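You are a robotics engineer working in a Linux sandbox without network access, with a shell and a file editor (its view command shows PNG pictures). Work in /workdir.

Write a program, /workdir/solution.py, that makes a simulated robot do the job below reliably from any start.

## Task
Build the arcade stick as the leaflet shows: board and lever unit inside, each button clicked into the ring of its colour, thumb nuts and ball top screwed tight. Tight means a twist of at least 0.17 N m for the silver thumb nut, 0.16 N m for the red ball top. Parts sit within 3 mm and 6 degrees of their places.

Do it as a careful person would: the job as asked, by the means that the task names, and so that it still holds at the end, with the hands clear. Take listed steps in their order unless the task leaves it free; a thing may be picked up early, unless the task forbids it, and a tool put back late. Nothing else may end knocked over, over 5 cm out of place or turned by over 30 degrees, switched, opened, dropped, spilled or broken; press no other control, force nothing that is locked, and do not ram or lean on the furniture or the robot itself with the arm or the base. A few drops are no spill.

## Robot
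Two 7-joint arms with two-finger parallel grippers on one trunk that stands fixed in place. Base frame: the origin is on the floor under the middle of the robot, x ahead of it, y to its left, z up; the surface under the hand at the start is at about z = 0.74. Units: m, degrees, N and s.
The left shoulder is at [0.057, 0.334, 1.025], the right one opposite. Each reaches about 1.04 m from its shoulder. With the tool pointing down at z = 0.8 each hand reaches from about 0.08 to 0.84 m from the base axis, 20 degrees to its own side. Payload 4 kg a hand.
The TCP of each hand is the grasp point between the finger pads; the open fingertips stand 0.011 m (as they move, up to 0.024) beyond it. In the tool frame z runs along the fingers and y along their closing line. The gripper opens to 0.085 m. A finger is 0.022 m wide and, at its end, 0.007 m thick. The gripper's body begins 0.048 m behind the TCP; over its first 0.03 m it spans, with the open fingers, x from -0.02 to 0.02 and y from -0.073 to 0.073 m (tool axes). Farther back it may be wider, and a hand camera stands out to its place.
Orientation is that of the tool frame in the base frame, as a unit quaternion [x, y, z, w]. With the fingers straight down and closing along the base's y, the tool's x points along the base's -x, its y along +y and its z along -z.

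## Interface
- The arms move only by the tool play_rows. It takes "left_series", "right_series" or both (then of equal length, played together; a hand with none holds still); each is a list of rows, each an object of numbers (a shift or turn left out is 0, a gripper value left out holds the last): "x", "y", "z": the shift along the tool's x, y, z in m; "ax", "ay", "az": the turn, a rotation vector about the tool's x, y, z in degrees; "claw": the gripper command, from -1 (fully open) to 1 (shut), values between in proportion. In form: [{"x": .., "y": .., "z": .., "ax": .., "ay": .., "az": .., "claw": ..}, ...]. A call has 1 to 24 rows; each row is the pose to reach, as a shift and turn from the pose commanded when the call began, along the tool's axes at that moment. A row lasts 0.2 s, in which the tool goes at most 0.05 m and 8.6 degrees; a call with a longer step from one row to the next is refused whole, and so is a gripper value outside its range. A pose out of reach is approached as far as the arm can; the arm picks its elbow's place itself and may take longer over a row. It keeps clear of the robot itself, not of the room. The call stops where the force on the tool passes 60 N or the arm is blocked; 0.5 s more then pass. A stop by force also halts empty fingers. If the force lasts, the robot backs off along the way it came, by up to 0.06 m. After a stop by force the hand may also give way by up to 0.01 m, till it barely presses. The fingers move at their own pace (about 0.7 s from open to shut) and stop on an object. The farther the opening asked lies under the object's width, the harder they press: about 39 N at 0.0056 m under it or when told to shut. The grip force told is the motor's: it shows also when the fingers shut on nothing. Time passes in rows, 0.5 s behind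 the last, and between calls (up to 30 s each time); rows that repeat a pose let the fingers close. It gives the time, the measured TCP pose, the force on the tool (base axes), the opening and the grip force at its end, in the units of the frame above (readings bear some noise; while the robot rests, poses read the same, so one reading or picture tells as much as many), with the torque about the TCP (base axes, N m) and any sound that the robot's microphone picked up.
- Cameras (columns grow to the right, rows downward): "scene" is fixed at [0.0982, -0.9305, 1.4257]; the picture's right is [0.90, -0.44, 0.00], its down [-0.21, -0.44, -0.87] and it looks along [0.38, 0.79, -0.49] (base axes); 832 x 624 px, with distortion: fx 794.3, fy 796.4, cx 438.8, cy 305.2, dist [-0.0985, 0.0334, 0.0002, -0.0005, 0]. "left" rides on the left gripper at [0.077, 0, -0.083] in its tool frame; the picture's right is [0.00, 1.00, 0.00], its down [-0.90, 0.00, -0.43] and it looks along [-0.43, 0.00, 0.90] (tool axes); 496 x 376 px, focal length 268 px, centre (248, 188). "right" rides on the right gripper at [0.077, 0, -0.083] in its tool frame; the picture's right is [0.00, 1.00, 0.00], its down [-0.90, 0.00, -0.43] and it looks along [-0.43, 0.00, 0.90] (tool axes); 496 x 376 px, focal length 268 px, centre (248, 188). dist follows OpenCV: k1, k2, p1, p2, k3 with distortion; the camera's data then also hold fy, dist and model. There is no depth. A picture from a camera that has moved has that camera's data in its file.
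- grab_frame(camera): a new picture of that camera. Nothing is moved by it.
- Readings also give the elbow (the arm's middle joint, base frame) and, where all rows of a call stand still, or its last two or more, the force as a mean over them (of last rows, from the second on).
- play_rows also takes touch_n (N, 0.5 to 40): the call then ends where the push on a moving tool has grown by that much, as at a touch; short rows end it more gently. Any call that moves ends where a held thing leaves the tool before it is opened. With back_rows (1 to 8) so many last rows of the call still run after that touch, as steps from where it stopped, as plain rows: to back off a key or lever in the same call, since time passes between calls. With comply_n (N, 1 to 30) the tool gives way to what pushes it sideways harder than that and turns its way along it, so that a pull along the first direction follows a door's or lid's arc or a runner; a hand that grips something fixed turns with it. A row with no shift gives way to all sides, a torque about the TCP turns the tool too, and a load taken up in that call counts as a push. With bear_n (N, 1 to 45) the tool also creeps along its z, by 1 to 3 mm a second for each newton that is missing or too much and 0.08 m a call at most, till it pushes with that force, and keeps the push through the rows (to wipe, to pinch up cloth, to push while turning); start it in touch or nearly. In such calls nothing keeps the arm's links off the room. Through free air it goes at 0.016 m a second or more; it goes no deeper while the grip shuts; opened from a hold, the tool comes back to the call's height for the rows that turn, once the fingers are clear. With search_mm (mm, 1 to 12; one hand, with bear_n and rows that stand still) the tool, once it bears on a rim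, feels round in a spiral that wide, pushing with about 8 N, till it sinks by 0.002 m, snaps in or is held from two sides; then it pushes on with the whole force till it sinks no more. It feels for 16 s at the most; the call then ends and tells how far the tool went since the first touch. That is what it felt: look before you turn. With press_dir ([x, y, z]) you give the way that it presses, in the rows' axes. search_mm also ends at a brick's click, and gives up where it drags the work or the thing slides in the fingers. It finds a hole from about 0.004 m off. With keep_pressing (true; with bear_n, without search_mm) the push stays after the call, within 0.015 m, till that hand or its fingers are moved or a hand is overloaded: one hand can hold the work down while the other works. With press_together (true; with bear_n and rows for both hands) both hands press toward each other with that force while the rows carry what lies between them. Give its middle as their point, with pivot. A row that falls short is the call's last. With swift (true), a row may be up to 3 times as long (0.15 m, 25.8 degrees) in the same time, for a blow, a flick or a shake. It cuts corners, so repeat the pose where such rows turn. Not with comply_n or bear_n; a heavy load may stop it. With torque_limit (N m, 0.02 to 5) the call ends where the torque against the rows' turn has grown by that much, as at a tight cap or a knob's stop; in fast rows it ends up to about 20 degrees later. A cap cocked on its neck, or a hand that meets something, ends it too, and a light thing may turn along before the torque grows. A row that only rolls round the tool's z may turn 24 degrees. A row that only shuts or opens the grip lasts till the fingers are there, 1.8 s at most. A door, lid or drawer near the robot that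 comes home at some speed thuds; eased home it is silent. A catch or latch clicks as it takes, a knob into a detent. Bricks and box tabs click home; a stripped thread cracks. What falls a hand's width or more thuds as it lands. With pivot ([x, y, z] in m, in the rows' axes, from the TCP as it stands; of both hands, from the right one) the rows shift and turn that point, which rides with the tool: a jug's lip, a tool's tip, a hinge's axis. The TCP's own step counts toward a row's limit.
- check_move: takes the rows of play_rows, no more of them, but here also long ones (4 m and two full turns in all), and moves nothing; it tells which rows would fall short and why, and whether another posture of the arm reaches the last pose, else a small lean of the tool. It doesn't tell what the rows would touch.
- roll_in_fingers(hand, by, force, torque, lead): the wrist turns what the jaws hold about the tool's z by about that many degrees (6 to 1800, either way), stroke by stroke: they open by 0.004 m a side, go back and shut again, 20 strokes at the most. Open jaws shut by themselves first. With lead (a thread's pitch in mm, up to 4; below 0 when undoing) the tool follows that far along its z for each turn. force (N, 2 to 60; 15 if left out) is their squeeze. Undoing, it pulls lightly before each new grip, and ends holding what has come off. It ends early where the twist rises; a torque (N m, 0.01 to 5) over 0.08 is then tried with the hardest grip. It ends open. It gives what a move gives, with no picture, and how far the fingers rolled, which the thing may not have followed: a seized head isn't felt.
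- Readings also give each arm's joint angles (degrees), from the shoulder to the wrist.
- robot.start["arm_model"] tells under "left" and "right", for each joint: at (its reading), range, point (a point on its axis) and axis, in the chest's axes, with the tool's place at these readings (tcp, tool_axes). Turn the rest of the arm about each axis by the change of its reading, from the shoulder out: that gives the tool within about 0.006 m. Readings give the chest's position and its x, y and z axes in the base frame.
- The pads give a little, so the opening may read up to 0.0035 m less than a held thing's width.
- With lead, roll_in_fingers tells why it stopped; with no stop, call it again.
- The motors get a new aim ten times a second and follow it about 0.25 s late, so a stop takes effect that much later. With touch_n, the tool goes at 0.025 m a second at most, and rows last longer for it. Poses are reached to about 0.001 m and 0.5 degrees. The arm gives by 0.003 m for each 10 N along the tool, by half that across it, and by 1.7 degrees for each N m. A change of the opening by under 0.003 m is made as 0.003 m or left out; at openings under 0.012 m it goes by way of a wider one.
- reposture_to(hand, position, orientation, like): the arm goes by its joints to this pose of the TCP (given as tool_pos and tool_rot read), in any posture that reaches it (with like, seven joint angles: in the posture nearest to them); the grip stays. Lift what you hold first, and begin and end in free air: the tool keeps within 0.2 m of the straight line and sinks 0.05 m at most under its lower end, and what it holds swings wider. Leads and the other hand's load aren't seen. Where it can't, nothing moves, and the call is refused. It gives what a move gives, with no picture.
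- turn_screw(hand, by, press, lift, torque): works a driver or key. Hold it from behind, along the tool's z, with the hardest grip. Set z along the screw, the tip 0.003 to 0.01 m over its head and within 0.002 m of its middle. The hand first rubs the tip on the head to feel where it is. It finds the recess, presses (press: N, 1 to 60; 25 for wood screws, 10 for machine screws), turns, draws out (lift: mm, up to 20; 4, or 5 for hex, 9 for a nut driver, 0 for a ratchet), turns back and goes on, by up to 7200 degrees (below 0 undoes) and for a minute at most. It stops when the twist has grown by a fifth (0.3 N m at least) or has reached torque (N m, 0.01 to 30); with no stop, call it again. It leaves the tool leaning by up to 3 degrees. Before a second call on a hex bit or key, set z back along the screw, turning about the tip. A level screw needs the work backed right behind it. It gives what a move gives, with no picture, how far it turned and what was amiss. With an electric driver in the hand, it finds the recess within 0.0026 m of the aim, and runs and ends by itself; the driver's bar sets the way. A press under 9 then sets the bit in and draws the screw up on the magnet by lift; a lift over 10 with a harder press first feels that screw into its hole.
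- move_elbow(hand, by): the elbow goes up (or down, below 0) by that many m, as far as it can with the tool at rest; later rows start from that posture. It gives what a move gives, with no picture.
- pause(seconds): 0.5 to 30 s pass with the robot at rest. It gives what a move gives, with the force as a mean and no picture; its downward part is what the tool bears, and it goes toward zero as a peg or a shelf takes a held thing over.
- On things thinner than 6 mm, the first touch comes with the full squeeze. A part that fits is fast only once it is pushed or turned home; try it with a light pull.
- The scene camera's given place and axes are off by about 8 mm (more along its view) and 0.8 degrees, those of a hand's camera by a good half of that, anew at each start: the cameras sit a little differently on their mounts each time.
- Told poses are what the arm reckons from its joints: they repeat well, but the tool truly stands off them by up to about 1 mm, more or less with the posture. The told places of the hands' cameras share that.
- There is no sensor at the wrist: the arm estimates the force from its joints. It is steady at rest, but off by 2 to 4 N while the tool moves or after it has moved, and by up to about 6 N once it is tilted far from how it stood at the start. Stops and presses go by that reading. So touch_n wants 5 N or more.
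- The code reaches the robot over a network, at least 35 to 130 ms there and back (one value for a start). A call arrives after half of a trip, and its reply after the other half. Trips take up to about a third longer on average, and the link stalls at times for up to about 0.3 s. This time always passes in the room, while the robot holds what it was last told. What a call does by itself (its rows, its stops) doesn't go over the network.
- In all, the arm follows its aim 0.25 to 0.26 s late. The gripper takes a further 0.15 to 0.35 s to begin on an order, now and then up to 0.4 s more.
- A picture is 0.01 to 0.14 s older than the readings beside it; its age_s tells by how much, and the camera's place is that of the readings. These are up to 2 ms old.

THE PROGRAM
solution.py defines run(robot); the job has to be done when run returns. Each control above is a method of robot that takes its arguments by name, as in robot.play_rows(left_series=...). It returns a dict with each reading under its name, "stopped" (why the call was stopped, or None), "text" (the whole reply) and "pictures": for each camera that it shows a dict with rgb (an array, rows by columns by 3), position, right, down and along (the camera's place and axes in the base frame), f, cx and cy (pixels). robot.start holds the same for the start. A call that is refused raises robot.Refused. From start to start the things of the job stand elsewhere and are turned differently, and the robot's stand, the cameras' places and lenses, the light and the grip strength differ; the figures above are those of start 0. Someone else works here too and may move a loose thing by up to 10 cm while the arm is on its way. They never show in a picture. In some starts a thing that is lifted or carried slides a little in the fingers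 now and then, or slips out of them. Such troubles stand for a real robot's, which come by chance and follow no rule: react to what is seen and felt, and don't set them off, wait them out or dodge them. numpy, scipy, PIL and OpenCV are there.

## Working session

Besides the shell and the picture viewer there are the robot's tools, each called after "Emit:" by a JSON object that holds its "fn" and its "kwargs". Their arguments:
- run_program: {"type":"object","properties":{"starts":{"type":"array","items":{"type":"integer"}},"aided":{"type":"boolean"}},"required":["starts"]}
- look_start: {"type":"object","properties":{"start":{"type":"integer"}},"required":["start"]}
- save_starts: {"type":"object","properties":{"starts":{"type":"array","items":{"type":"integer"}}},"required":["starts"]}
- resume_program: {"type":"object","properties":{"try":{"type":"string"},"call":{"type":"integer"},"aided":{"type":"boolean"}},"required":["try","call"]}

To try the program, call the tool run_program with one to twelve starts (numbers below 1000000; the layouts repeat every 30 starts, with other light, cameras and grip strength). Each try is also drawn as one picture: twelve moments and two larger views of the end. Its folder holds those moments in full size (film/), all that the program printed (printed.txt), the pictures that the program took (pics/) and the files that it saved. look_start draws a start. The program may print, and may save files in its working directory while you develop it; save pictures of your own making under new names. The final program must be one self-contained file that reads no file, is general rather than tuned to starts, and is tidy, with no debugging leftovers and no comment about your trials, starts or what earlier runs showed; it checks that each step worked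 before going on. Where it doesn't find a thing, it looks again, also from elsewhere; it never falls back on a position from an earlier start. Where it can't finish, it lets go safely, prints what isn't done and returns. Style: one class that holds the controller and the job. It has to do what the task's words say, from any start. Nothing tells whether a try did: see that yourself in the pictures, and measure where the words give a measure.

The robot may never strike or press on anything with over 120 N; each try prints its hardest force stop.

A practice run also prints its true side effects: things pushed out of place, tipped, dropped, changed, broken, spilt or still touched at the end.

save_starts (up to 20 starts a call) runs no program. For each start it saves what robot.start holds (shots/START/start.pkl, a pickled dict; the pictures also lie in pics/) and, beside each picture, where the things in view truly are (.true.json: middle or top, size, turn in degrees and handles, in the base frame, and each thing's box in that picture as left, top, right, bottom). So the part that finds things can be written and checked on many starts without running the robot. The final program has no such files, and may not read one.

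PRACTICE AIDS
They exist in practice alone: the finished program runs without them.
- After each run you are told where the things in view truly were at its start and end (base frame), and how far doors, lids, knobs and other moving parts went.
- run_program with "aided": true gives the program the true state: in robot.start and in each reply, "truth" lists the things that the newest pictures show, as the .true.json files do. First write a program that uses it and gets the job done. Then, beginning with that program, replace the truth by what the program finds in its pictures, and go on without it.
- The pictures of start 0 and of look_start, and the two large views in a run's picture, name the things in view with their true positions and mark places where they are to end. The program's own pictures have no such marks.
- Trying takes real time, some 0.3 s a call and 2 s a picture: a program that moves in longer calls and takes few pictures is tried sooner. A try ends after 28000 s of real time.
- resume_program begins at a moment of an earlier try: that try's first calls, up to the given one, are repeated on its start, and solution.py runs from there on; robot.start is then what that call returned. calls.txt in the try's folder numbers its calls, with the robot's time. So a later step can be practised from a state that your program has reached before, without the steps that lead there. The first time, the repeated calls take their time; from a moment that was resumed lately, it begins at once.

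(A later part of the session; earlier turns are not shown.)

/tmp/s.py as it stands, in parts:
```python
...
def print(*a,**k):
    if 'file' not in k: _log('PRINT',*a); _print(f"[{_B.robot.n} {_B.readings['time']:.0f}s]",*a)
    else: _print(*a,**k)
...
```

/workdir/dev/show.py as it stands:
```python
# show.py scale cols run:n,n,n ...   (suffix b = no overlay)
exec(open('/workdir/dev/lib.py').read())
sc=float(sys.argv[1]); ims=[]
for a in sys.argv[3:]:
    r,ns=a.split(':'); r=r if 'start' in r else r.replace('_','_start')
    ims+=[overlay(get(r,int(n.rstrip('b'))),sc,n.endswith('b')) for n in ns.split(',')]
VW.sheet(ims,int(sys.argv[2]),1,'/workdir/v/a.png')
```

Emit:
{"fn": "run_program", "kwargs": {"starts": [300,301,302,303,304,305,306,307,308,309,310,311]}}

```text
start 300: the program ran to its end; ended at 1413 s after 774 calls; force stops 0; side effects: none; picture: runs/050_start300/film.png
truly, at the start (base frame, m): arcade stick case middle [0.662, 0.246, 0.774], turned -95.0 degrees; encoder board middle [0.542, 0.486, 0.745], turned 58.0 degrees; lever unit middle [0.551, 0.667, 0.78], turned -63.0 degrees; top panel middle [0.732, 0.568, 0.764], turned -90.0 degrees; shaft cover middle [0.524, 0.012, 0.754], turned -73.0 degrees; dust washer middle [0.688, -0.016, 0.754], turned -90.0 degrees; silver thumb nut middle [0.501, 0.394, 0.746], turned 180.0 degrees; silver thumb nut middle [0.498, 0.074, 0.746], turned 87.0 degrees; silver thumb nut middle [0.479, 0.028, 0.746], turned -56.0 degrees; silver thumb nut middle [0.679, 0.07, 0.746], turned 117.0 degrees; red arcade button middle [0.532, 0.321, 0.755], turned 169.0 degrees; yellow arcade button middle [0.426, -0.041, 0.755], turned 93.0 degrees; green arcade button middle [0.636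, -0.278, 0.755], turned -26.0 degrees; blue arcade button middle [0.538, -0.034, 0.755], turned 177.0 degrees; red arcade button middle [0.501, 0.143, 0.755], turned 158.0 degrees; yellow arcade button middle [0.491, -0.264, 0.755], turned 13.0 degrees
truly, at the end (base frame, m): arcade stick case middle [0.648, 0.25, 0.774], turned -95.0 degrees; top panel middle [0.647, 0.251, 0.794], turned -95.0 degrees; shaft cover middle [0.647, 0.329, 0.806], turned -2.0 degrees; dust washer middle [0.647, 0.329, 0.798], turned -60.0 degrees; silver thumb nut middle [0.737, 0.366, 0.803], turned 129.0 degrees; silver thumb nut middle [0.714, 0.121, 0.803], turned 71.0 degrees; silver thumb nut middle [0.559, 0.135, 0.803], turned -81.0 degrees; silver thumb nut middle [0.582, 0.38, 0.803], turned 99.0 degrees; red arcade button middle [0.654, 0.259, 0.792], turned 162.0 degrees; yellow arcade button middle [0.664, 0.219, 0.792], turned 69.0 degrees; green arcade button middle [0.622, 0.183, 0.792], turned 40.0 degrees; blue arcade button middle [0.653, 0.141, 0.792], turned -129.0 degrees; red arcade button middle [0.615, 0.262, 0.792], turned 171.0 degrees; yellow arcade button middle [0.626, 0.222, 0.792], turned 108.0 degrees; green arcade button middle [0.661, 0.18, 0.792], turned 70.0 degrees; blue arcade button middle [0.614, 0.145, 0.792], turned -168.0 degrees
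[336 673s] Trying again: the panel does not take the nut.
[651 1164s] Trying again: the panel does not take the cover.
[770 1405s] The arcade stick is built.

start 301: the program ran to its end; ended at 1280 s after 697 calls; force stops 0; side effects: none; picture: runs/050_start301/film.png
truly, at the start (base frame, m): arcade stick case middle [0.573, 0.195, 0.774], turned -87.0 degrees; encoder board middle [0.405, 0.43, 0.745], turned -112.0 degrees; lever unit middle [0.401, 0.614, 0.78], turned -78.0 degrees; top panel middle [0.595, 0.535, 0.764], turned -82.0 degrees; shaft cover middle [0.417, 0.084, 0.754], turned -180.0 degrees; dust washer middle [0.658, -0.011, 0.754], turned -65.0 degrees; silver thumb nut middle [0.357, 0.33, 0.746], turned -93.0 degrees; silver thumb nut middle [0.418, 0.014, 0.746], turned 170.0 degrees; silver thumb nut middle [0.507, -0.001, 0.746], turned -102.0 degrees; silver thumb nut middle [0.549, -0.121, 0.746], turned 105.0 degrees; red arcade button middle [0.49, -0.186, 0.755], turned -172.0 degrees; yellow arcade button middle [0.551, -0.063, 0.755], turned 56.0 degrees; green arcade button middle [0.408, -0.224, 0.755], turned -134.0 degrees; blue arcade button middle [0.445, -0.06, 0.755], turned -5.0 degrees; red arcade button middle [0.609, -0.303, 0.755], turned 112.0 degrees; yellow arcade button middle [0.59, 0.003, 0.755], turned 99.0 degrees
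truly, at the end (base frame, m): arcade stick case middle [0.573, 0.196, 0.774], turned -87.0 degrees; top panel middle [0.574, 0.196, 0.794], turned -87.0 degrees; shaft cover middle [0.561, 0.273, 0.806], turned -164.0 degrees; dust washer middle [0.561, 0.273, 0.798], turned -70.0 degrees; silver thumb nut middle [0.645, 0.322, 0.803], turned -133.0 degrees; silver thumb nut middle [0.657, 0.077, 0.803], turned -156.0 degrees; silver thumb nut middle [0.501, 0.069, 0.803], turned -149.0 degrees; silver thumb nut middle [0.489, 0.314, 0.803], turned 3.0 degrees; red arcade button middle [0.579, 0.205, 0.792], turned -137.0 degrees; yellow arcade button middle [0.556, 0.164, 0.792], turned 73.0 degrees; green arcade button middle [0.597, 0.127, 0.792], turned -142.0 degrees; blue arcade button middle [0.595, 0.088, 0.792], turned 177.0 degrees; red arcade button middle [0.54, 0.203, 0.792], turned 146.0 degrees; yellow arcade button middle [0.595, 0.166, 0.792], turned 109.0 degrees; green arcade button middle [0.558, 0.125, 0.792], turned 115.0 degrees; blue arcade button middle [0.556, 0.086, 0.792], turned 176.0 degrees
[54 99s] Trying again: the lever is not where it was.
[482 906s] Trying again: there is no room to take the red button.
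[694 1273s] The arcade stick is built.

start 302: the program ran to its end; ended at 1277 s after 721 calls; force stops 0; side effects: none; picture: runs/050_start302/film.png
truly, at the start (base frame, m): arcade stick case middle [0.607, 0.258, 0.774], turned -84.0 degrees; encoder board middle [0.439, 0.497, 0.745], turned -83.0 degrees; lever unit middle [0.428, 0.663, 0.78], turned -25.0 degrees; top panel middle [0.621, 0.562, 0.764], turned -82.0 degrees; shaft cover middle [0.751, -0.064, 0.754], turned 119.0 degrees; dust washer middle [0.624, 0.068, 0.754], turned -73.0 degrees; silver thumb nut middle [0.408, 0.332, 0.746], turned -36.0 degrees; silver thumb nut middle [0.554, 0.042, 0.746], turned 68.0 degrees; silver thumb nut middle [0.741, 0.305, 0.746], turned -4.0 degrees; silver thumb nut middle [0.473, 0.216, 0.746], turned 138.0 degrees; red arcade button middle [0.595, -0.091, 0.755], turned 68.0 degrees; yellow arcade button middle [0.486, 0.031, 0.755], turned 132.0 degrees; green arcade button middle [0.427, 0.145, 0.755], turned -174.0 degrees; blue arcade button middle [0.605, -0.007, 0.755], turned -5.0 degrees; red arcade button middle [0.805, 0.044, 0.755], turned -61.0 degrees; yellow arcade button middle [0.548, -0.309, 0.755], turned 61.0 degrees
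truly, at the end (base frame, m): arcade stick case middle [0.608, 0.258, 0.774], turned -84.0 degrees; top panel middle [0.609, 0.259, 0.794], turned -84.0 degrees; shaft cover middle [0.592, 0.335, 0.806], turned 144.0 degrees; dust washer middle [0.592, 0.336, 0.798], turned -47.0 degrees; silver thumb nut middle [0.673, 0.389, 0.803], turned -72.0 degrees; silver thumb nut middle [0.544, 0.128, 0.803], turned 15.0 degrees; silver thumb nut middle [0.518, 0.372, 0.803], turned -56.0 degrees; silver thumb nut middle [0.699, 0.145, 0.803], turned 163.0 degrees; red arcade button middle [0.614, 0.267, 0.792], turned 106.0 degrees; yellow arcade button middle [0.632, 0.23, 0.792], turned 155.0 degrees; green arcade button middle [0.636, 0.191, 0.792], turned -162.0 degrees; blue arcade button middle [0.598, 0.148, 0.792], turned 13.0 degrees; red arcade button middle [0.575, 0.263, 0.792], turned -43.0 degrees; yellow arcade button middle [0.593, 0.226, 0.792], turned 155.0 degrees; green arcade button middle [0.597, 0.187, 0.792], turned -94.0 degrees; blue arcade button middle [0.636, 0.152, 0.792], turned 74.0 degrees
[718 1270s] The arcade stick is built.

start 303: the program ran to its end; ended at 306 s after 159 calls; force stops 0; side effects: none; picture: runs/050_start303/film.png
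truly, at the start (base frame, m): arcade stick case middle [0.68, 0.147, 0.774], turned -99.0 degrees; encoder board middle [0.645, 0.35, 0.745], turned 5.0 degrees; lever unit middle [0.615, 0.727, 0.78], turned 26.0 degrees; top panel middle [0.694, 0.474, 0.764], turned -111.0 degrees; shaft cover middle [0.435, -0.091, 0.754], turned 98.0 degrees; dust washer middle [0.714, -0.065, 0.754], turned -106.0 degrees; silver thumb nut middle [0.653, -0.077, 0.746], turned -34.0 degrees; silver thumb nut middle [0.549, 0.259, 0.746], turned -17.0 degrees; silver thumb nut middle [0.426, -0.014, 0.746], turned -105.0 degrees; silver thumb nut middle [0.535, 0.084, 0.746], turned -113.0 degrees; red arcade button middle [0.475, -0.155, 0.755], turned -81.0 degrees; yellow arcade button middle [0.795, -0.182, 0.755], turned -117.0 degrees; green arcade button middle [0.486, 0.16, 0.755], turned -168.0 degrees; blue arcade button middle [0.518, -0.27, 0.755], turned -76.0 degrees; red arcade button middle [0.446, 0.092, 0.755], turned 155.0 degrees; yellow arcade button middle [0.49, -0.054, 0.755], turned 49.0 degrees
truly, at the end (base frame, m): arcade stick case middle [0.68, 0.147, 0.774], turned -99.0 degrees; encoder board middle [0.686, 0.098, 0.76], turned -99.0 degrees; lever unit middle [0.664, 0.748, 0.78], turned 26.0 degrees; top panel middle [0.714, 0.525, 0.764], turned -111.0 degrees; shaft cover middle [0.435, -0.091, 0.754], turned 98.0 degrees; silver thumb nut middle [0.653, -0.077, 0.746], turned -34.0 degrees; silver thumb nut middle [0.549, 0.259, 0.746], turned -17.0 degrees; silver thumb nut middle [0.426, -0.014, 0.746], turned -105.0 degrees; silver thumb nut middle [0.535, 0.084, 0.746], turned -113.0 degrees; red arcade button middle [0.475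, -0.155, 0.755], turned -81.0 degrees; green arcade button middle [0.486, 0.16, 0.755], turned -168.0 degrees; blue arcade button middle [0.518, -0.27, 0.755], turned -76.0 degrees; red arcade button middle [0.446, 0.092, 0.755], turned 155.0 degrees; yellow arcade button middle [0.49, -0.054, 0.755], turned 49.0 degrees; green arcade button middle [0.432, -0.212, 0.755], turned 170.0 degrees; blue arcade button middle [0.708, -0.149, 0.755], turned -98.0 degrees
[77 135s] Trying again: the lever is not where it was.
[93 169s] Trying again: there is no room to take the lever.
[102 188s] Trying again: there is no room to take the lever.
[109 200s] Trying again: there is no room to take the lever.
[117 219s] Trying again: there is no room to take the lever.
[125 237s] Trying again: there is no room to take the lever.
[132 249s] Trying again: there is no room to take the lever.
[140 267s] Trying again: there is no room to take the lever.
[148 286s] Trying again: there is no room to take the lever.
[155 298s] Trying again: there is no room to take the lever.
[155 298s] Stopped: the trouble does not pass. Not done: lever, panel, nut, nut, nut, nut, white button, white button, red button, yellow button, green button, blue button, red button, yellow button, green button, blue button, cover, washer, ball.

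start 304: the program ran to its end; ended at 1492 s after 831 calls; force stops 0; side effects: none; picture: runs/050_start304/film.png
truly, at the start (base frame, m): arcade stick case middle [0.588, 0.114, 0.774], turned 90.0 degrees; encoder board middle [0.451, 0.378, 0.745], turned 64.0 degrees; lever unit middle [0.482, 0.512, 0.78], turned -168.0 degrees; top panel middle [0.639, 0.464, 0.764], turned -100.0 degrees; shaft cover middle [0.51, -0.075, 0.754], turned -151.0 degrees; dust washer middle [0.648, -0.14, 0.754], turned -70.0 degrees; silver thumb nut middle [0.606, 0.355, 0.746], turned 121.0 degrees; silver thumb nut middle [0.411, 0.1, 0.746], turned 82.0 degrees; silver thumb nut middle [0.75, 0.246, 0.746], turned 146.0 degrees; silver thumb nut middle [0.441, -0.084, 0.746], turned -170.0 degrees; red arcade button middle [0.431, -0.159, 0.755], turned -80.0 degrees; yellow arcade button middle [0.414, -0.016, 0.755], turned -107.0 degrees; green arcade button middle [0.482, -0.263, 0.755], turned -18.0 degrees; blue arcade button middle [0.406, -0.239, 0.755], turned 62.0 degrees; red arcade button middle [0.792, -0.264, 0.755], turned -74.0 degrees; yellow arcade button middle [0.574, -0.088, 0.755], turned -138.0 degrees
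truly, at the end (base frame, m): arcade stick case middle [0.581, 0.117, 0.774], turned 91.0 degrees; top panel middle [0.58, 0.118, 0.794], turned 91.0 degrees; shaft cover middle [0.59, 0.039, 0.806], turned -52.0 degrees; dust washer middle [0.59, 0.04, 0.798], turned -57.0 degrees; silver thumb nut middle [0.66, -0.005, 0.803], turned 46.0 degrees; silver thumb nut middle [0.504, -0.007, 0.803], turned 34.0 degrees; silver thumb nut middle [0.658, 0.241, 0.803], turned -57.0 degrees; silver thumb nut middle [0.502, 0.239, 0.803], turned 85.0 degrees; red arcade button middle [0.574, 0.11, 0.792], turned -49.0 degrees; yellow arcade button middle [0.56, 0.149, 0.792], turned -15.0 degrees; green arcade button middle [0.56, 0.188, 0.792], turned -13.0 degrees; blue arcade button middle [0.563, 0.227, 0.792], turned -143.0 degrees; red arcade button middle [0.613, 0.11, 0.792], turned 0.0 degrees; yellow arcade button middle [0.599, 0.149, 0.792], turned -116.0 degrees; green arcade button middle [0.599, 0.188, 0.792], turned 69.0 degrees; blue arcade button middle [0.602, 0.227, 0.792], turned 59.0 degrees
[493 883s] Trying again: the blue button slipped out of the fingers.
[528 976s] Trying again: the blue button had fallen and was set down anew.
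[603 1122s] Trying again: the red button is not where it was.
[769 1365s] Trying again: the ball sits askew in the fingers.
[827 1484s] The arcade stick is built.

start 305: the program ran to its end; ended at 1309 s after 725 calls; force stops 0; side effects: none; picture: runs/050_start305/film.png
truly, at the start (base frame, m): arcade stick case middle [0.696, 0.186, 0.774], turned -95.0 degrees; encoder board middle [0.55, 0.423, 0.745], turned 86.0 degrees; lever unit middle [0.514, 0.548, 0.78], turned 174.0 degrees; top panel middle [0.713, 0.529, 0.764], turned -91.0 degrees; shaft cover middle [0.87, -0.095, 0.754], turned -147.0 degrees; dust washer middle [0.804, -0.024, 0.754], turned -117.0 degrees; silver thumb nut middle [0.554, 0.208, 0.746], turned 20.0 degrees; silver thumb nut middle [0.554, 0.259, 0.746], turned -83.0 degrees; silver thumb nut middle [0.527, 0.319, 0.746], turned -113.0 degrees; silver thumb nut middle [0.475, 0.276, 0.746], turned -148.0 degrees; red arcade button middle [0.466, -0.136, 0.755], turned -94.0 degrees; yellow arcade button middle [0.505, -0.029, 0.755], turned -93.0 degrees; green arcade button middle [0.492, -0.262, 0.755], turned 57.0 degrees; blue arcade button middle [0.697, -0.153, 0.755], turned 2.0 degrees; red arcade button middle [0.707, -0.039, 0.755], turned -162.0 degrees; yellow arcade button middle [0.531, -0.118, 0.755], turned 151.0 degrees
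truly, at the end (base frame, m): arcade stick case middle [0.657, 0.2, 0.774], turned -95.0 degrees; top panel middle [0.656, 0.201, 0.794], turned -95.0 degrees; shaft cover middle [0.655, 0.279, 0.806], turned -91.0 degrees; dust washer middle [0.655, 0.279, 0.798], turned -90.0 degrees; silver thumb nut middle [0.724, 0.071, 0.803], turned 38.0 degrees; silver thumb nut middle [0.569, 0.084, 0.803], turned -153.0 degrees; silver thumb nut middle [0.589, 0.329, 0.803], turned -150.0 degrees; silver thumb nut middle [0.745, 0.316, 0.803], turned 166.0 degrees; red arcade button middle [0.663, 0.208, 0.792], turned -60.0 degrees; yellow arcade button middle [0.673, 0.168, 0.792], turned -8.0 degrees; green arcade button middle [0.67, 0.13, 0.792], turned 165.0 degrees; blue arcade button middle [0.624, 0.094, 0.792], turned 37.0 degrees; red arcade button middle [0.624, 0.212, 0.792], turned -145.0 degrees; yellow arcade button middle [0.634, 0.172, 0.792], turned 145.0 degrees; blue arcade button middle [0.663, 0.091, 0.792], turned 120.0 degrees; small white button middle [0.721, 0.164, 0.792], turned 32.0 degrees
[69 117s] Trying again: the case is not where it was.
[721 1300s] The arcade stick is built.

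start 306: the program ran to its end; ended at 1173 s after 647 calls; force stops 0; side effects: none; picture: runs/050_start306/film.png
truly, at the start (base frame, m): arcade stick case middle [0.634, 0.272, 0.774], turned -91.0 degrees; encoder board middle [0.449, 0.596, 0.745], turned -36.0 degrees; lever unit middle [0.454, 0.726, 0.78], turned 154.0 degrees; top panel middle [0.637, 0.611, 0.764], turned -92.0 degrees; shaft cover middle [0.502, 0.066, 0.754], turned 134.0 degrees; dust washer middle [0.712, 0.071, 0.754], turned -68.0 degrees; silver thumb nut middle [0.423, 0.202, 0.746], turned -8.0 degrees; silver thumb nut middle [0.417, 0.297, 0.746], turned -46.0 degrees; silver thumb nut middle [0.447, 0.13, 0.746], turned -26.0 degrees; silver thumb nut middle [0.475, 0.4, 0.746], turned 177.0 degrees; red arcade button middle [0.474, 0.331, 0.755], turned -28.0 degrees; yellow arcade button middle [0.7, -0.009, 0.755], turned -59.0 degrees; green arcade button middle [0.571, -0.185, 0.755], turned -92.0 degrees; blue arcade button middle [0.522, -0.132, 0.755], turned 17.0 degrees; red arcade button middle [0.56, 0.042, 0.755], turned 82.0 degrees; yellow arcade button middle [0.822, -0.08, 0.755], turned -54.0 degrees
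truly, at the end (base frame, m): arcade stick case middle [0.634, 0.272, 0.774], turned -91.0 degrees; top panel middle [0.635, 0.272, 0.794], turned -91.0 degrees; shaft cover middle [0.628, 0.35, 0.806], turned 140.0 degrees; dust washer middle [0.628, 0.35, 0.798], turned -88.0 degrees; silver thumb nut middle [0.71, 0.147, 0.803], turned 43.0 degrees; silver thumb nut middle [0.715, 0.393, 0.803], turned -77.0 degrees; silver thumb nut middle [0.559, 0.396, 0.803], turned -173.0 degrees; silver thumb nut middle [0.554, 0.15, 0.803], turned 107.0 degrees; red arcade button middle [0.641, 0.279, 0.792], turned -27.0 degrees; yellow arcade button middle [0.655, 0.24, 0.792], turned -76.0 degrees; green arcade button middle [0.615, 0.202, 0.792], turned -3.0 degrees; blue arcade button middle [0.61, 0.163, 0.792], turned 50.0 degrees; red arcade button middle [0.602, 0.28, 0.792], turned 80.0 degrees; yellow arcade button middle [0.616, 0.241, 0.792], turned -45.0 degrees; green arcade button middle [0.654, 0.201, 0.792], turned -70.0 degrees; blue arcade button middle [0.649, 0.162, 0.792], turned -63.0 degrees
[643 1164s] The arcade stick is built.

start 307: the program ran to its end; ended at 1615 s after 913 calls; force stops 0; side effects: none; picture: runs/050_start307/film.png
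truly, at the start (base frame, m): arcade stick case middle [0.624, 0.165, 0.774], turned -89.0 degrees; encoder board middle [0.461, 0.429, 0.745], turned -53.0 degrees; lever unit middle [0.48, 0.546, 0.78], turned 80.0 degrees; top panel middle [0.653, 0.557, 0.764], turned -94.0 degrees; shaft cover middle [0.487, -0.247, 0.754], turned 71.0 degrees; dust washer middle [0.628, -0.027, 0.754], turned -68.0 degrees; silver thumb nut middle [0.46, 0.283, 0.746], turned -145.0 degrees; silver thumb nut middle [0.442, 0.043, 0.746], turned 19.0 degrees; silver thumb nut middle [0.768, 0.134, 0.746], turned 106.0 degrees; silver thumb nut middle [0.774, 0.004, 0.746], turned -103.0 degrees; red arcade button middle [0.718, -0.029, 0.755], turned -92.0 degrees; yellow arcade button middle [0.474, 0.1, 0.755], turned -136.0 degrees; green arcade button middle [0.601, -0.198, 0.755], turned -145.0 degrees; blue arcade button middle [0.498, -0.119, 0.755], turned -90.0 degrees; red arcade button middle [0.509, -0.022, 0.755], turned 30.0 degrees; yellow arcade button middle [0.758, 0.215, 0.755], turned 109.0 degrees
truly, at the end (base frame, m): arcade stick case middle [0.61, 0.17, 0.774], turned -89.0 degrees; lever unit middle [0.601, 0.248, 0.79], turned -89.0 degrees; top panel middle [0.609, 0.171, 0.794], turned -89.0 degrees; shaft cover middle [0.487, -0.247, 0.754], turned 71.0 degrees; dust washer middle [0.628, -0.027, 0.754], turned -68.0 degrees; silver thumb nut middle [0.685, 0.295, 0.803], turned 150.0 degrees; silver thumb nut middle [0.69, 0.049, 0.803], turned 51.0 degrees; silver thumb nut middle [0.534, 0.046, 0.803], turned 58.0 degrees; silver thumb nut middle [0.529, 0.292, 0.803], turned -130.0 degrees; red arcade button middle [0.576, 0.178,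 0.792], turned -77.0 degrees; yellow arcade button middle [0.63, 0.141, 0.792], turned -156.0 degrees; green arcade button middle [0.63, 0.102, 0.792], turned -70.0 degrees; blue arcade button middle [0.627, 0.062, 0.792], turned -41.0 degrees; red arcade button middle [0.615, 0.179, 0.792], turned 68.0 degrees; yellow arcade button middle [0.591, 0.14, 0.792], turned 54.0 degrees; green arcade button middle [0.592, 0.101, 0.792], turned -146.0 degrees
[62 109s] Trying again: the case is not where it was.
[86 150s] Trying again: the case is not where it was.
[111 192s] Trying again: the case is not where it was.
[136 232s] Trying again: the case is not where it was.
[160 271s] Trying again: the case is not where it was.
[192 320s] Trying again: the case is not where it was.
[214 355s] Trying again: the lever slipped out of the fingers.
[593 1077s] Trying again: the red button slid in the fingers.
[717 1244s] Trying again: the yellow button slipped out of the fingers.
[742 1295s] Trying again: the yellow button did not come between the fingers as it should.
[778 1375s] Trying again: the yellow button had fallen and was set down anew.
[810 1440s] Trying again: the yellow button had fallen and was set down anew.
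[842 1503s] Trying again: the yellow button had fallen and was set down anew.
[909 1604s] Trying again: the blue button slid in the fingers.
[909 1604s] Trying again: there is no room to set the blue button down.
[909 1604s] Trying again: there is no room to set the blue button down.
[909 1604s] Trying again: there is no room to set the blue button down.
[909 1604s] Trying again: there is no room to set the blue button down.
[909 1604s] Trying again: there is no room to set the blue button down.
[909 1604s] Trying again: there is no room to set the blue button down.
[909 1604s] Trying again: there is no room to set the blue button down.
[909 1604s] Trying again: there is no room to set the blue button down.
[909 1604s] Trying again: there is no room to set the blue button down.
[909 1604s] Stopped: the trouble does not pass. Not done: blue button, cover, washer, ball.

start 308: the program ran to its end; ended at 1295 s after 689 calls; force stops 0; side effects: none; picture: runs/050_start308/film.png
truly, at the start (base frame, m): arcade stick case middle [0.649, 0.235, 0.774], turned -89.0 degrees; encoder board middle [0.46, 0.467, 0.745], turned 74.0 degrees; lever unit middle [0.472, 0.589, 0.78], turned 2.0 degrees; top panel middle [0.658, 0.563, 0.764], turned -94.0 degrees; shaft cover middle [0.719, -0.017, 0.754], turned -93.0 degrees; dust washer middle [0.576, 0.041, 0.754], turned -97.0 degrees; silver thumb nut middle [0.488, 0.257, 0.746], turned 121.0 degrees; silver thumb nut middle [0.489, 0.317, 0.746], turned 8.0 degrees; silver thumb nut middle [0.496, 0.055, 0.746], turned 178.0 degrees; silver thumb nut middle [0.522, -0.138, 0.746], turned -133.0 degrees; red arcade button middle [0.433, 0.296, 0.755], turned 158.0 degrees; yellow arcade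 button middle [0.746, -0.163, 0.755], turned 170.0 degrees; green arcade button middle [0.558, -0.078, 0.755], turned 168.0 degrees; blue arcade button middle [0.462, -0.086, 0.755], turned 106.0 degrees; red arcade button middle [0.446, 0.041, 0.755], turned -173.0 degrees; yellow arcade button middle [0.516, -0.285, 0.755], turned 61.0 degrees
truly, at the end (base frame, m): arcade stick case middle [0.636, 0.238, 0.774], turned -89.0 degrees; encoder board middle [0.652, 0.19, 0.76], turned -89.0 degrees; lever unit middle [0.628, 0.316, 0.79], turned 91.0 degrees; top panel middle [0.636, 0.239, 0.794], turned -89.0 degrees; shaft cover middle [0.719, -0.017, 0.754], turned -93.0 degrees; dust washer middle [0.576, 0.041, 0.754], turned -97.0 degrees; silver thumb nut middle [0.716, 0.116, 0.803], turned 132.0 degrees; silver thumb nut middle [0.713, 0.362, 0.803], turned -84.0 degrees; silver thumb nut middle [0.56, 0.114, 0.803], turned 154.0 degrees; silver thumb nut middle [0.557, 0.36, 0.803], turned 129.0 degrees; red arcade button middle [0.642, 0.247, 0.792], turned 155.0 degrees; yellow arcade button middle [0.746, -0.163, 0.755], turned 170.0 degrees; green arcade button middle [0.558, -0.078, 0.755], turned 168.0 degrees; blue arcade button middle [0.653, 0.13, 0.792], turned 140.0 degrees; yellow arcade button middle [0.656, 0.208, 0.792], turned 122.0 degrees; green arcade button middle [0.657, 0.169, 0.792], turned -40.0 degrees
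[460 822s] Trying again: the red button is not where it was.
[478 854s] Trying again: the red button slipped out of the fingers.
[686 1287s] Stopped: no red button is to be seen. Not done: red button, yellow button, green button, blue button, cover, washer, ball.

start 309: the program ran to its end; ended at 1169 s after 656 calls; force stops 0; side effects: none; picture: runs/050_start309/film.png
truly, at the start (base frame, m): arcade stick case middle [0.556, 0.266, 0.774], turned -82.0 degrees; encoder board middle [0.387, 0.489, 0.745], turned -78.0 degrees; lever unit middle [0.383, 0.63, 0.78], turned -10.0 degrees; top panel middle [0.538, 0.61, 0.764], turned -84.0 degrees; shaft cover middle [0.554, -0.229, 0.754], turned 160.0 degrees; dust washer middle [0.735, 0.096, 0.754], turned -79.0 degrees; silver thumb nut middle [0.319, 0.509, 0.746], turned -3.0 degrees; silver thumb nut middle [0.396, 0.331, 0.746], turned -177.0 degrees; silver thumb nut middle [0.417, 0.083, 0.746], turned 129.0 degrees; silver thumb nut middle [0.393, 0.188, 0.746], turned -90.0 degrees; red arcade button middle [0.476, 0.028, 0.755], turned -19.0 degrees; yellow arcade button middle [0.533, -0.061, 0.755], turned 50.0 degrees; green arcade button middle [0.362, 0.047, 0.755], turned -123.0 degrees; blue arcade button middle [0.398, -0.076, 0.755], turned -112.0 degrees; red arcade button middle [0.54, -0.15, 0.755], turned 125.0 degrees; yellow arcade button middle [0.655, 0.035, 0.755], turned 13.0 degrees
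truly, at the end (base frame, m): arcade stick case middle [0.556, 0.266, 0.774], turned -82.0 degrees; top panel middle [0.556, 0.266, 0.794], turned -82.0 degrees; shaft cover middle [0.538, 0.342, 0.806], turned -161.0 degrees; dust washer middle [0.538, 0.343, 0.798], turned -61.0 degrees; silver thumb nut middle [0.617, 0.398, 0.803], turned -83.0 degrees; silver thumb nut middle [0.65, 0.155, 0.803], turned -136.0 degrees; silver thumb nut middle [0.462, 0.377, 0.803], turned 139.0 degrees; silver thumb nut middle [0.495, 0.133, 0.803], turned -123.0 degrees; red arcade button middle [0.561, 0.275, 0.792], turned 10.0 degrees; yellow arcade button middle [0.58, 0.238, 0.792], turned 74.0 degrees; green arcade button middle [0.547, 0.194, 0.792], turned -4.0 degrees; blue arcade button middle [0.548, 0.155, 0.792], turned -84.0 degrees; red arcade button middle [0.522, 0.27, 0.792], turned 174.0 degrees; yellow arcade button middle [0.541, 0.233, 0.792], turned 29.0 degrees; green arcade button middle [0.585, 0.2, 0.792], turned -27.0 degrees; blue arcade button middle [0.587, 0.16, 0.792], turned 109.0 degrees
[449 825s] Trying again: the red button is not where it was.
[652 1161s] The arcade stick is built.

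start 310: the program ran to its end; ended at 1342 s after 770 calls; force stops 0; side effects: none; picture: runs/050_start310/film.png
truly, at the start (base frame, m): arcade stick case middle [0.675, 0.201, 0.774], turned -98.0 degrees; encoder board middle [0.583, 0.501, 0.745], turned 157.0 degrees; lever unit middle [0.583, 0.681, 0.78], turned -173.0 degrees; top panel middle [0.751, 0.511, 0.764], turned -103.0 degrees; shaft cover middle [0.606, 0.014, 0.754], turned 96.0 degrees; dust washer middle [0.725, -0.024, 0.754], turned -70.0 degrees; silver thumb nut middle [0.552, 0.274, 0.746], turned -117.0 degrees; silver thumb nut middle [0.538, 0.408, 0.746], turned 99.0 degrees; silver thumb nut middle [0.503, 0.342, 0.746], turned 3.0 degrees; silver thumb nut middle [0.81, 0.16, 0.746], turned 141.0 degrees; red arcade button middle [0.65, -0.003, 0.755], turned 165.0 degrees; yellow arcade button middle [0.488, 0.005, 0.755], turned 67.0 degrees; green arcade button middle [0.685, -0.18, 0.755], turned -52.0 degrees; blue arcade button middle [0.782, -0.113, 0.755], turned 107.0 degrees; red arcade button middle [0.481, -0.124, 0.755], turned -60.0 degrees; yellow arcade button middle [0.577, -0.054, 0.755], turned 142.0 degrees
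truly, at the end (base frame, m): arcade stick case middle [0.641, 0.212, 0.774], turned -98.0 degrees; top panel middle [0.64, 0.213, 0.794], turned -98.0 degrees; shaft cover middle [0.644, 0.29, 0.806], turned 72.0 degrees; dust washer middle [0.643, 0.29, 0.798], turned -47.0 degrees; silver thumb nut middle [0.547, 0.101, 0.803], turned 95.0 degrees; silver thumb nut middle [0.702, 0.079, 0.803], turned 13.0 degrees; silver thumb nut middle [0.735, 0.323, 0.803], turned -74.0 degrees; silver thumb nut middle [0.58, 0.344, 0.803], turned 13.0 degrees; red arcade button middle [0.609, 0.225, 0.792], turned -161.0 degrees; yellow arcade button middle [0.656, 0.179, 0.792], turned 88.0 degrees; green arcade button middle [0.651, 0.141, 0.792], turned 2.0 degrees; blue arcade button middle [0.603, 0.108, 0.792], turned -25.0 degrees; red arcade button middle [0.647, 0.22, 0.792], turned -29.0 degrees; yellow arcade button middle [0.617, 0.185, 0.792], turned 164.0 degrees; green arcade button middle [0.612, 0.146, 0.792], turned 27.0 degrees; blue arcade button middle [0.641, 0.102, 0.792], turned 128.0 degrees
[540 977s] Trying again: what seemed a red button is a ball.
[767 1337s] The arcade stick is built.

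start 311: the program ran to its end; ended at 1331 s after 747 calls; force stops 0; side effects: none; picture: runs/050_start311/film.png
truly, at the start (base frame, m): arcade stick case middle [0.614, 0.283, 0.774], turned -86.0 degrees; encoder board middle [0.443, 0.481, 0.745], turned 35.0 degrees; lever unit middle [0.397, 0.751, 0.78], turned 19.0 degrees; top panel middle [0.611, 0.667, 0.764], turned -82.0 degrees; shaft cover middle [0.504, -0.167, 0.754], turned 150.0 degrees; dust washer middle [0.653, 0.09, 0.754], turned -97.0 degrees; silver thumb nut middle [0.41, 0.249, 0.746], turned -120.0 degrees; silver thumb nut middle [0.564, 0.469, 0.746], turned -141.0 degrees; silver thumb nut middle [0.573, 0.095, 0.746], turned 164.0 degrees; silver thumb nut middle [0.693, 0.019, 0.746], turned -3.0 degrees; red arcade button middle [0.42, 0.018, 0.755], turned 137.0 degrees; yellow arcade button middle [0.664, -0.151, 0.755], turned -24.0 degrees; green arcade button middle [0.477, -0.088, 0.755], turned 58.0 degrees; blue arcade button middle [0.507, 0.085, 0.755], turned -48.0 degrees; red arcade button middle [0.616, -0.027, 0.755], turned -70.0 degrees; yellow arcade button middle [0.485, -0.227, 0.755], turned 127.0 degrees
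truly, at the end (base frame, m): arcade stick case middle [0.615, 0.283, 0.774], turned -86.0 degrees; top panel middle [0.616, 0.284, 0.794], turned -86.0 degrees; shaft cover middle [0.602, 0.36, 0.806], turned -166.0 degrees; dust washer middle [0.601, 0.36, 0.798], turned -123.0 degrees; silver thumb nut middle [0.684, 0.411, 0.803], turned -133.0 degrees; silver thumb nut middle [0.702, 0.166, 0.803], turned 163.0 degrees; silver thumb nut middle [0.546, 0.155, 0.803], turned 130.0 degrees; silver thumb nut middle [0.528, 0.4, 0.803], turned -17.0 degrees; red arcade button middle [0.621, 0.292, 0.792], turned 170.0 degrees; yellow arcade button middle [0.599, 0.251, 0.792], turned 35.0 degrees; green arcade button middle [0.641, 0.215, 0.792], turned 93.0 degrees; blue arcade button middle [0.639, 0.176, 0.792], turned 87.0 degrees; red arcade button middle [0.582, 0.289, 0.792], turned -99.0 degrees; yellow arcade button middle [0.638, 0.254, 0.792], turned 101.0 degrees; green arcade button middle [0.602, 0.213, 0.792], turned 42.0 degrees; blue arcade button middle [0.6, 0.173, 0.792], turned 68.0 degrees
[37 76s] Trying again: the board slipped out of the fingers.
[57 118s] Trying again: the board is not where it was.
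[107 202s] Trying again: the lever slipped out of the fingers.
[344 696s] Trying again: the nut slipped out of the fingers.
[744 1325s] The arcade stick is built.
```

```bash
cd /workdir && cat > dev/t55.py <<'E'
# insertion attempts per kind
import sys,glob,re,collections
for run in sys.argv[1:]:
    C=collections.defaultdict(list)
    for f in sorted(glob.glob(f'/workdir/runs/{run}_start*/log.txt')):
        for blk in re.split(r'STEP \d+ ',open(f).read())[1:]:
            k=blk.split()[0]; k='button' if 'button' in blk.split()[1] else k
            C[k].append((len(re.findall(r'pull_clear/move',blk)),f.split('start')[1][:3]))
    print(run,{k:[f'{s}:{n}' for n,s in v if n] for k,v in C.items() if any(n for n,s in v)})
E
python dev/t55.py 042 044 045 050; W=180 ./lg 050_308 455 500 'FIT|PRINT|STEP|heard|insert'; python dev/show.py 0.8 4 050_308:474,477,481,483,485,490,495,500
```

```text
042 {'button': ['100:1', '217:2', '217:1', '231:2', '234:2', '239:2'], 'cover': ['232:4', '239:2'], 'washer': ['238:5'], 'ball': ['237:2']}
044 {'board': ['247:1'], 'lever': ['247:2'], 'nut': ['215:6'], 'button': ['240:1', '240:2', '249:1'], 'cover': ['250:1']}
045 {'lever': ['255:2'], 'nut': ['251:1', '257:1'], 'button': ['257:2', '259:1'], 'cover': ['251:2', '257:1', '258:2', '259:1', '265:2'], 'washer': ['265:1']}
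050 {'board': ['304:1'], 'lever': ['305:1', '307:1'], 'nut': ['300:5', '301:2'], 'button': ['304:1', '306:2'], 'cover': ['300:5', '302:2', '311:2'], 'washer': ['302:2'], 'ball': ['302:2']}
456 818s l click_in 8 [653.2 129.9 831.] y-119 l0 e [-0.2 -0.5 -4.3] F [-11.7 2.7 35.5] Tz 0.06 w0.0 g30 J-62 heard: snap
457 818s STEP 13 red button panel (-8, -33, -15.0) real 1359
460 822s PRINT Trying again: the red button is not where it was.
473 848s FIT take/confirm d [0.1 0.02 0.] at [496.38 117.6 740.] yaw -0.00 n 76 sup 0.70
477 852s FIT take/measure_hold d [-0.26 0.14 0.] at [-0.13 0.19 39.1] yaw 170.02 n 64 sup 0.66
478 854s l insert/travel/rise/move 4 [496.3 117. 878.7] y170 l0 e [-0.1 -0.6 0.5] F [0.4 -1.4 -1.] Tz 0.06 w0.0 g28 J-4 heard: thud STOP stopped in row 4 (left hand): the held thin
478 854s PRINT Trying again: the red button slipped out of the fingers.
479 855s l look_around/look_from/travel/rise/move 3 [496.1 117.2 940.9] y170 l0 e [-0.2 0.2 0.9] F [-0.1 -1.6 -1.4] Tz -0.09 w0.0 g28 J-6 heard: thud
```

View /workdir/v/a.png

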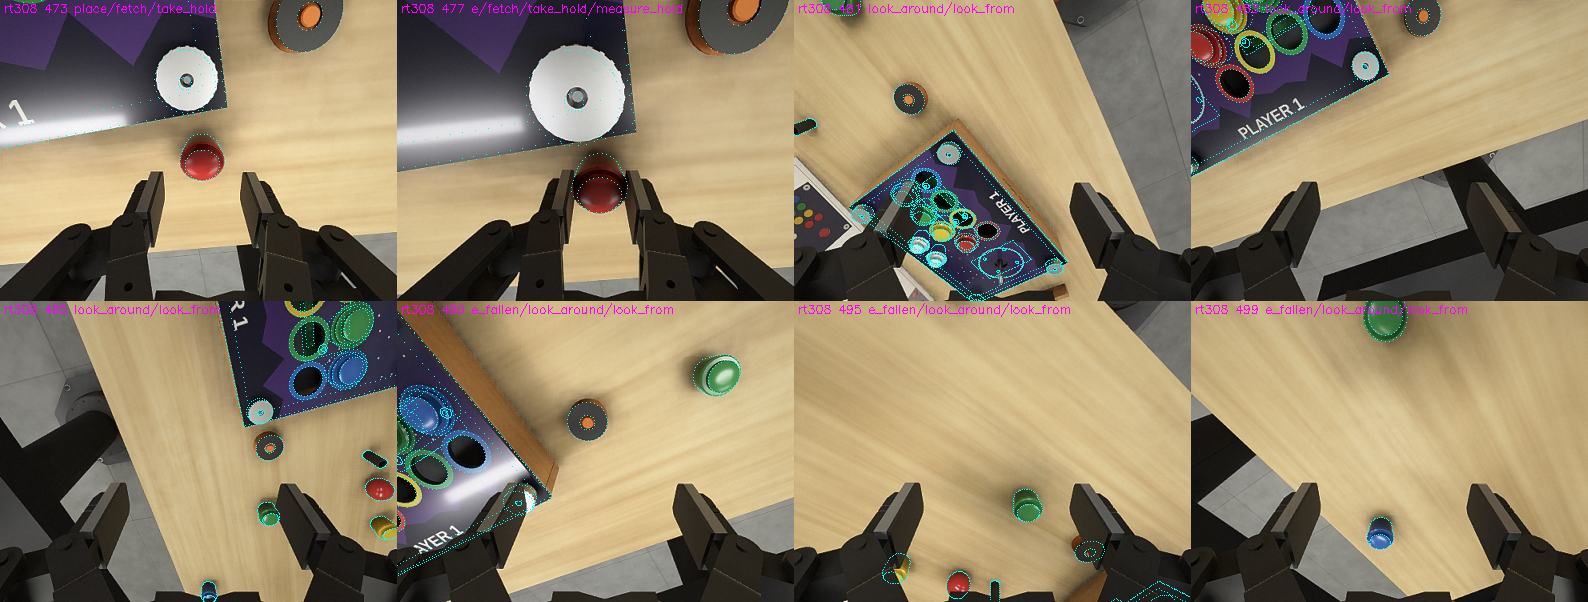

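```bash
cd /workdir && W=180 ./lg 050_307 895 910 'FIT|STEP|heard|take/' | head -12; W=180 ./lg 050_307 585 594 'FIT'; W=180 ./lg 050_304 760 790 'FIT|PRINT'; W=180 ./lg 050_301 478 497 'FIT|PRINT|take/'; python dev/show.py 0.8 4 050_307:905,909,590,593 050_304:765,769 050_301:482,491
```

```text
896 1589s l click_in 8 [592.4 101. 830.7] y-149 l0 e [0.8 0.4 -4.6] F [-9.8 5.5 34.5] Tz 0.03 w0.0 g37 J-46 heard: snap
897 1590s STEP 16 blue button panel (109, -23, -15.0) real 2093
898 1590s l take/travel/rise/move 2 [590.4 100.4 877.8] y-149 l1 e [-0.2 0.3 -0.3] F [0.3 0.8 -1.2] Tz 0.06 w0.0 g30 J-47
899 1594s l take/travel 13 [627.6 -262.7 879.2] y130 l20 e [-0.2 0.5 1.1] F [-0.7 0.3 0.3] Tz -0.08 w47.3 g0 J4
901 1596s l take/travel 5 [634.7 -270. 813.4] y130 l20 e [-0. 0.6 0.3] F [0.3 1.3 0.2] Tz -0.05 w47.3 g0 J5
902 1596s FIT take/confirm d [-0.15 0.18 0.] at [638.32 -274.96 740.] yaw -0.00 n 76 sup 0.88
903 1597s l take/move 1 [634.2 -270.5 805.7] y130 l20 e [-0.3 -0. -0.4] F [-0.1 1. 0.9] Tz -0.05 w47.3 g0 J4
904 1598s l take/move 6 [634.2 -270.5 778.5] y130 l20 e [-0.3 -0. 0.4] F [0.1 0.1 0.9] Tz 0.05 w47.3 g0 J5
905 1600s l take/close_on/fing 1 [634.1 -270.5 778.3] y130 l20 e [-0.4 -0. 0.2] F [0. 0.1 1.1] Tz 0.05 w33.2 g48 J5
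906 1600s FIT take/measure_hold d [0.14 0.55 0.] at [-7.13 -0.08 38.1] yaw 131.88 n 64 sup 0.91
909 1604s FIT insert/check_hold/measure_hold d [-2.08 0.27 0.] at [-9.21 0.19 38.1] yaw 131.88 n 65 sup 0.72
586 1068s FIT take/confirm d [0.07 -0.19 0.] at [509.01 -22.05 740.] yaw -0.00 n 76 sup 0.83
590 1073s FIT take/measure_hold d [0.2 0.2 0.] at [0.12 -0.38 38.5] yaw -139.87 n 62 sup 0.87
593 1077s FIT insert/check_hold/measure_hold d [2.66 -0.16 0.] at [2.78 -0.54 38.5] yaw -139.87 n 62 sup 0.65
762 1356s FIT take/confirm d [0.44 -0.42 0.] at [560.41 -135.93 740.] yaw -0.00 n 44 sup 1.00
766 1361s FIT take/measure_hold d [0.66 0.34 0.] at [0.18 -0.51 27.5] yaw 39.62 n 30 sup 0.63
769 1365s FIT insert/check_hold/measure_hold d [0.87 1.58 0.] at [1.05 1.07 27.5] yaw 39.62 n 30 sup 0.37
769 1365s PRINT Trying again: the ball sits askew in the fingers.
785 1393s FIT take/confirm d [-0.07 -0.72 0.] at [555.22 -138.65 740.] yaw -0.00 n 44 sup 1.00
789 1396s FIT take/measure_hold d [0.45 -0.07 0.] at [0.4 -0.2 29.] yaw 90.00 n 32 sup 0.75
480 903s l take/travel/rise/move 2 [595.2 88.5 879.] y-137 l0 e [0.3 0.2 0.9] F [0.2 1.9 -0.2] Tz -0.06 w0.0 g35 J-50
481 906s l take/travel 14 [597.2 -289.8 879.8] y130 l20 e [-0.8 -0.1 1.7] F [-1.9 2.5 0.4] Tz 0.06 w47.6 g0 J4
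482 906s PRINT Trying again: there is no room to take the red button.
491 928s l take/travel 10 [597.1 -289.8 878.3] y130 l20 e [-0.6 0.6 0.2] F [-0.7 1. 1.9] Tz 0.21 w47.3 g0 J3
493 931s l take/travel 5 [605.1 -297.3 812.9] y130 l20 e [0.4 0.3 -0.2] F [-0.6 1.5 1.] Tz 0.02 w47.3 g0 J3
494 931s FIT take/confirm d [0.06 -0.27 0.] at [609.16 -303.16 740.] yaw -0.00 n 76 sup 0.91
495 932s l take/move 1 [605.2 -298.9 806.5] y130 l20 e [-0.2 -0.2 0.4] F [0.1 0.5 0.6] Tz -0.17 w47.3 g0 J4
496 934s l take/move 6 [605.5 -298.6 777.6] y130 l20 e [0.1 0.1 -0.5] F [-0.4 1.8 1.3] Tz 0.09 w47.3 g0 J4
497 936s l take/close_on/fing 1 [605.6 -298.5 778.] y130 l20 e [0.2 0.2 -0.1] F [0.1 1.7 1.4] Tz 0.07 w32.8 g43 J4
```

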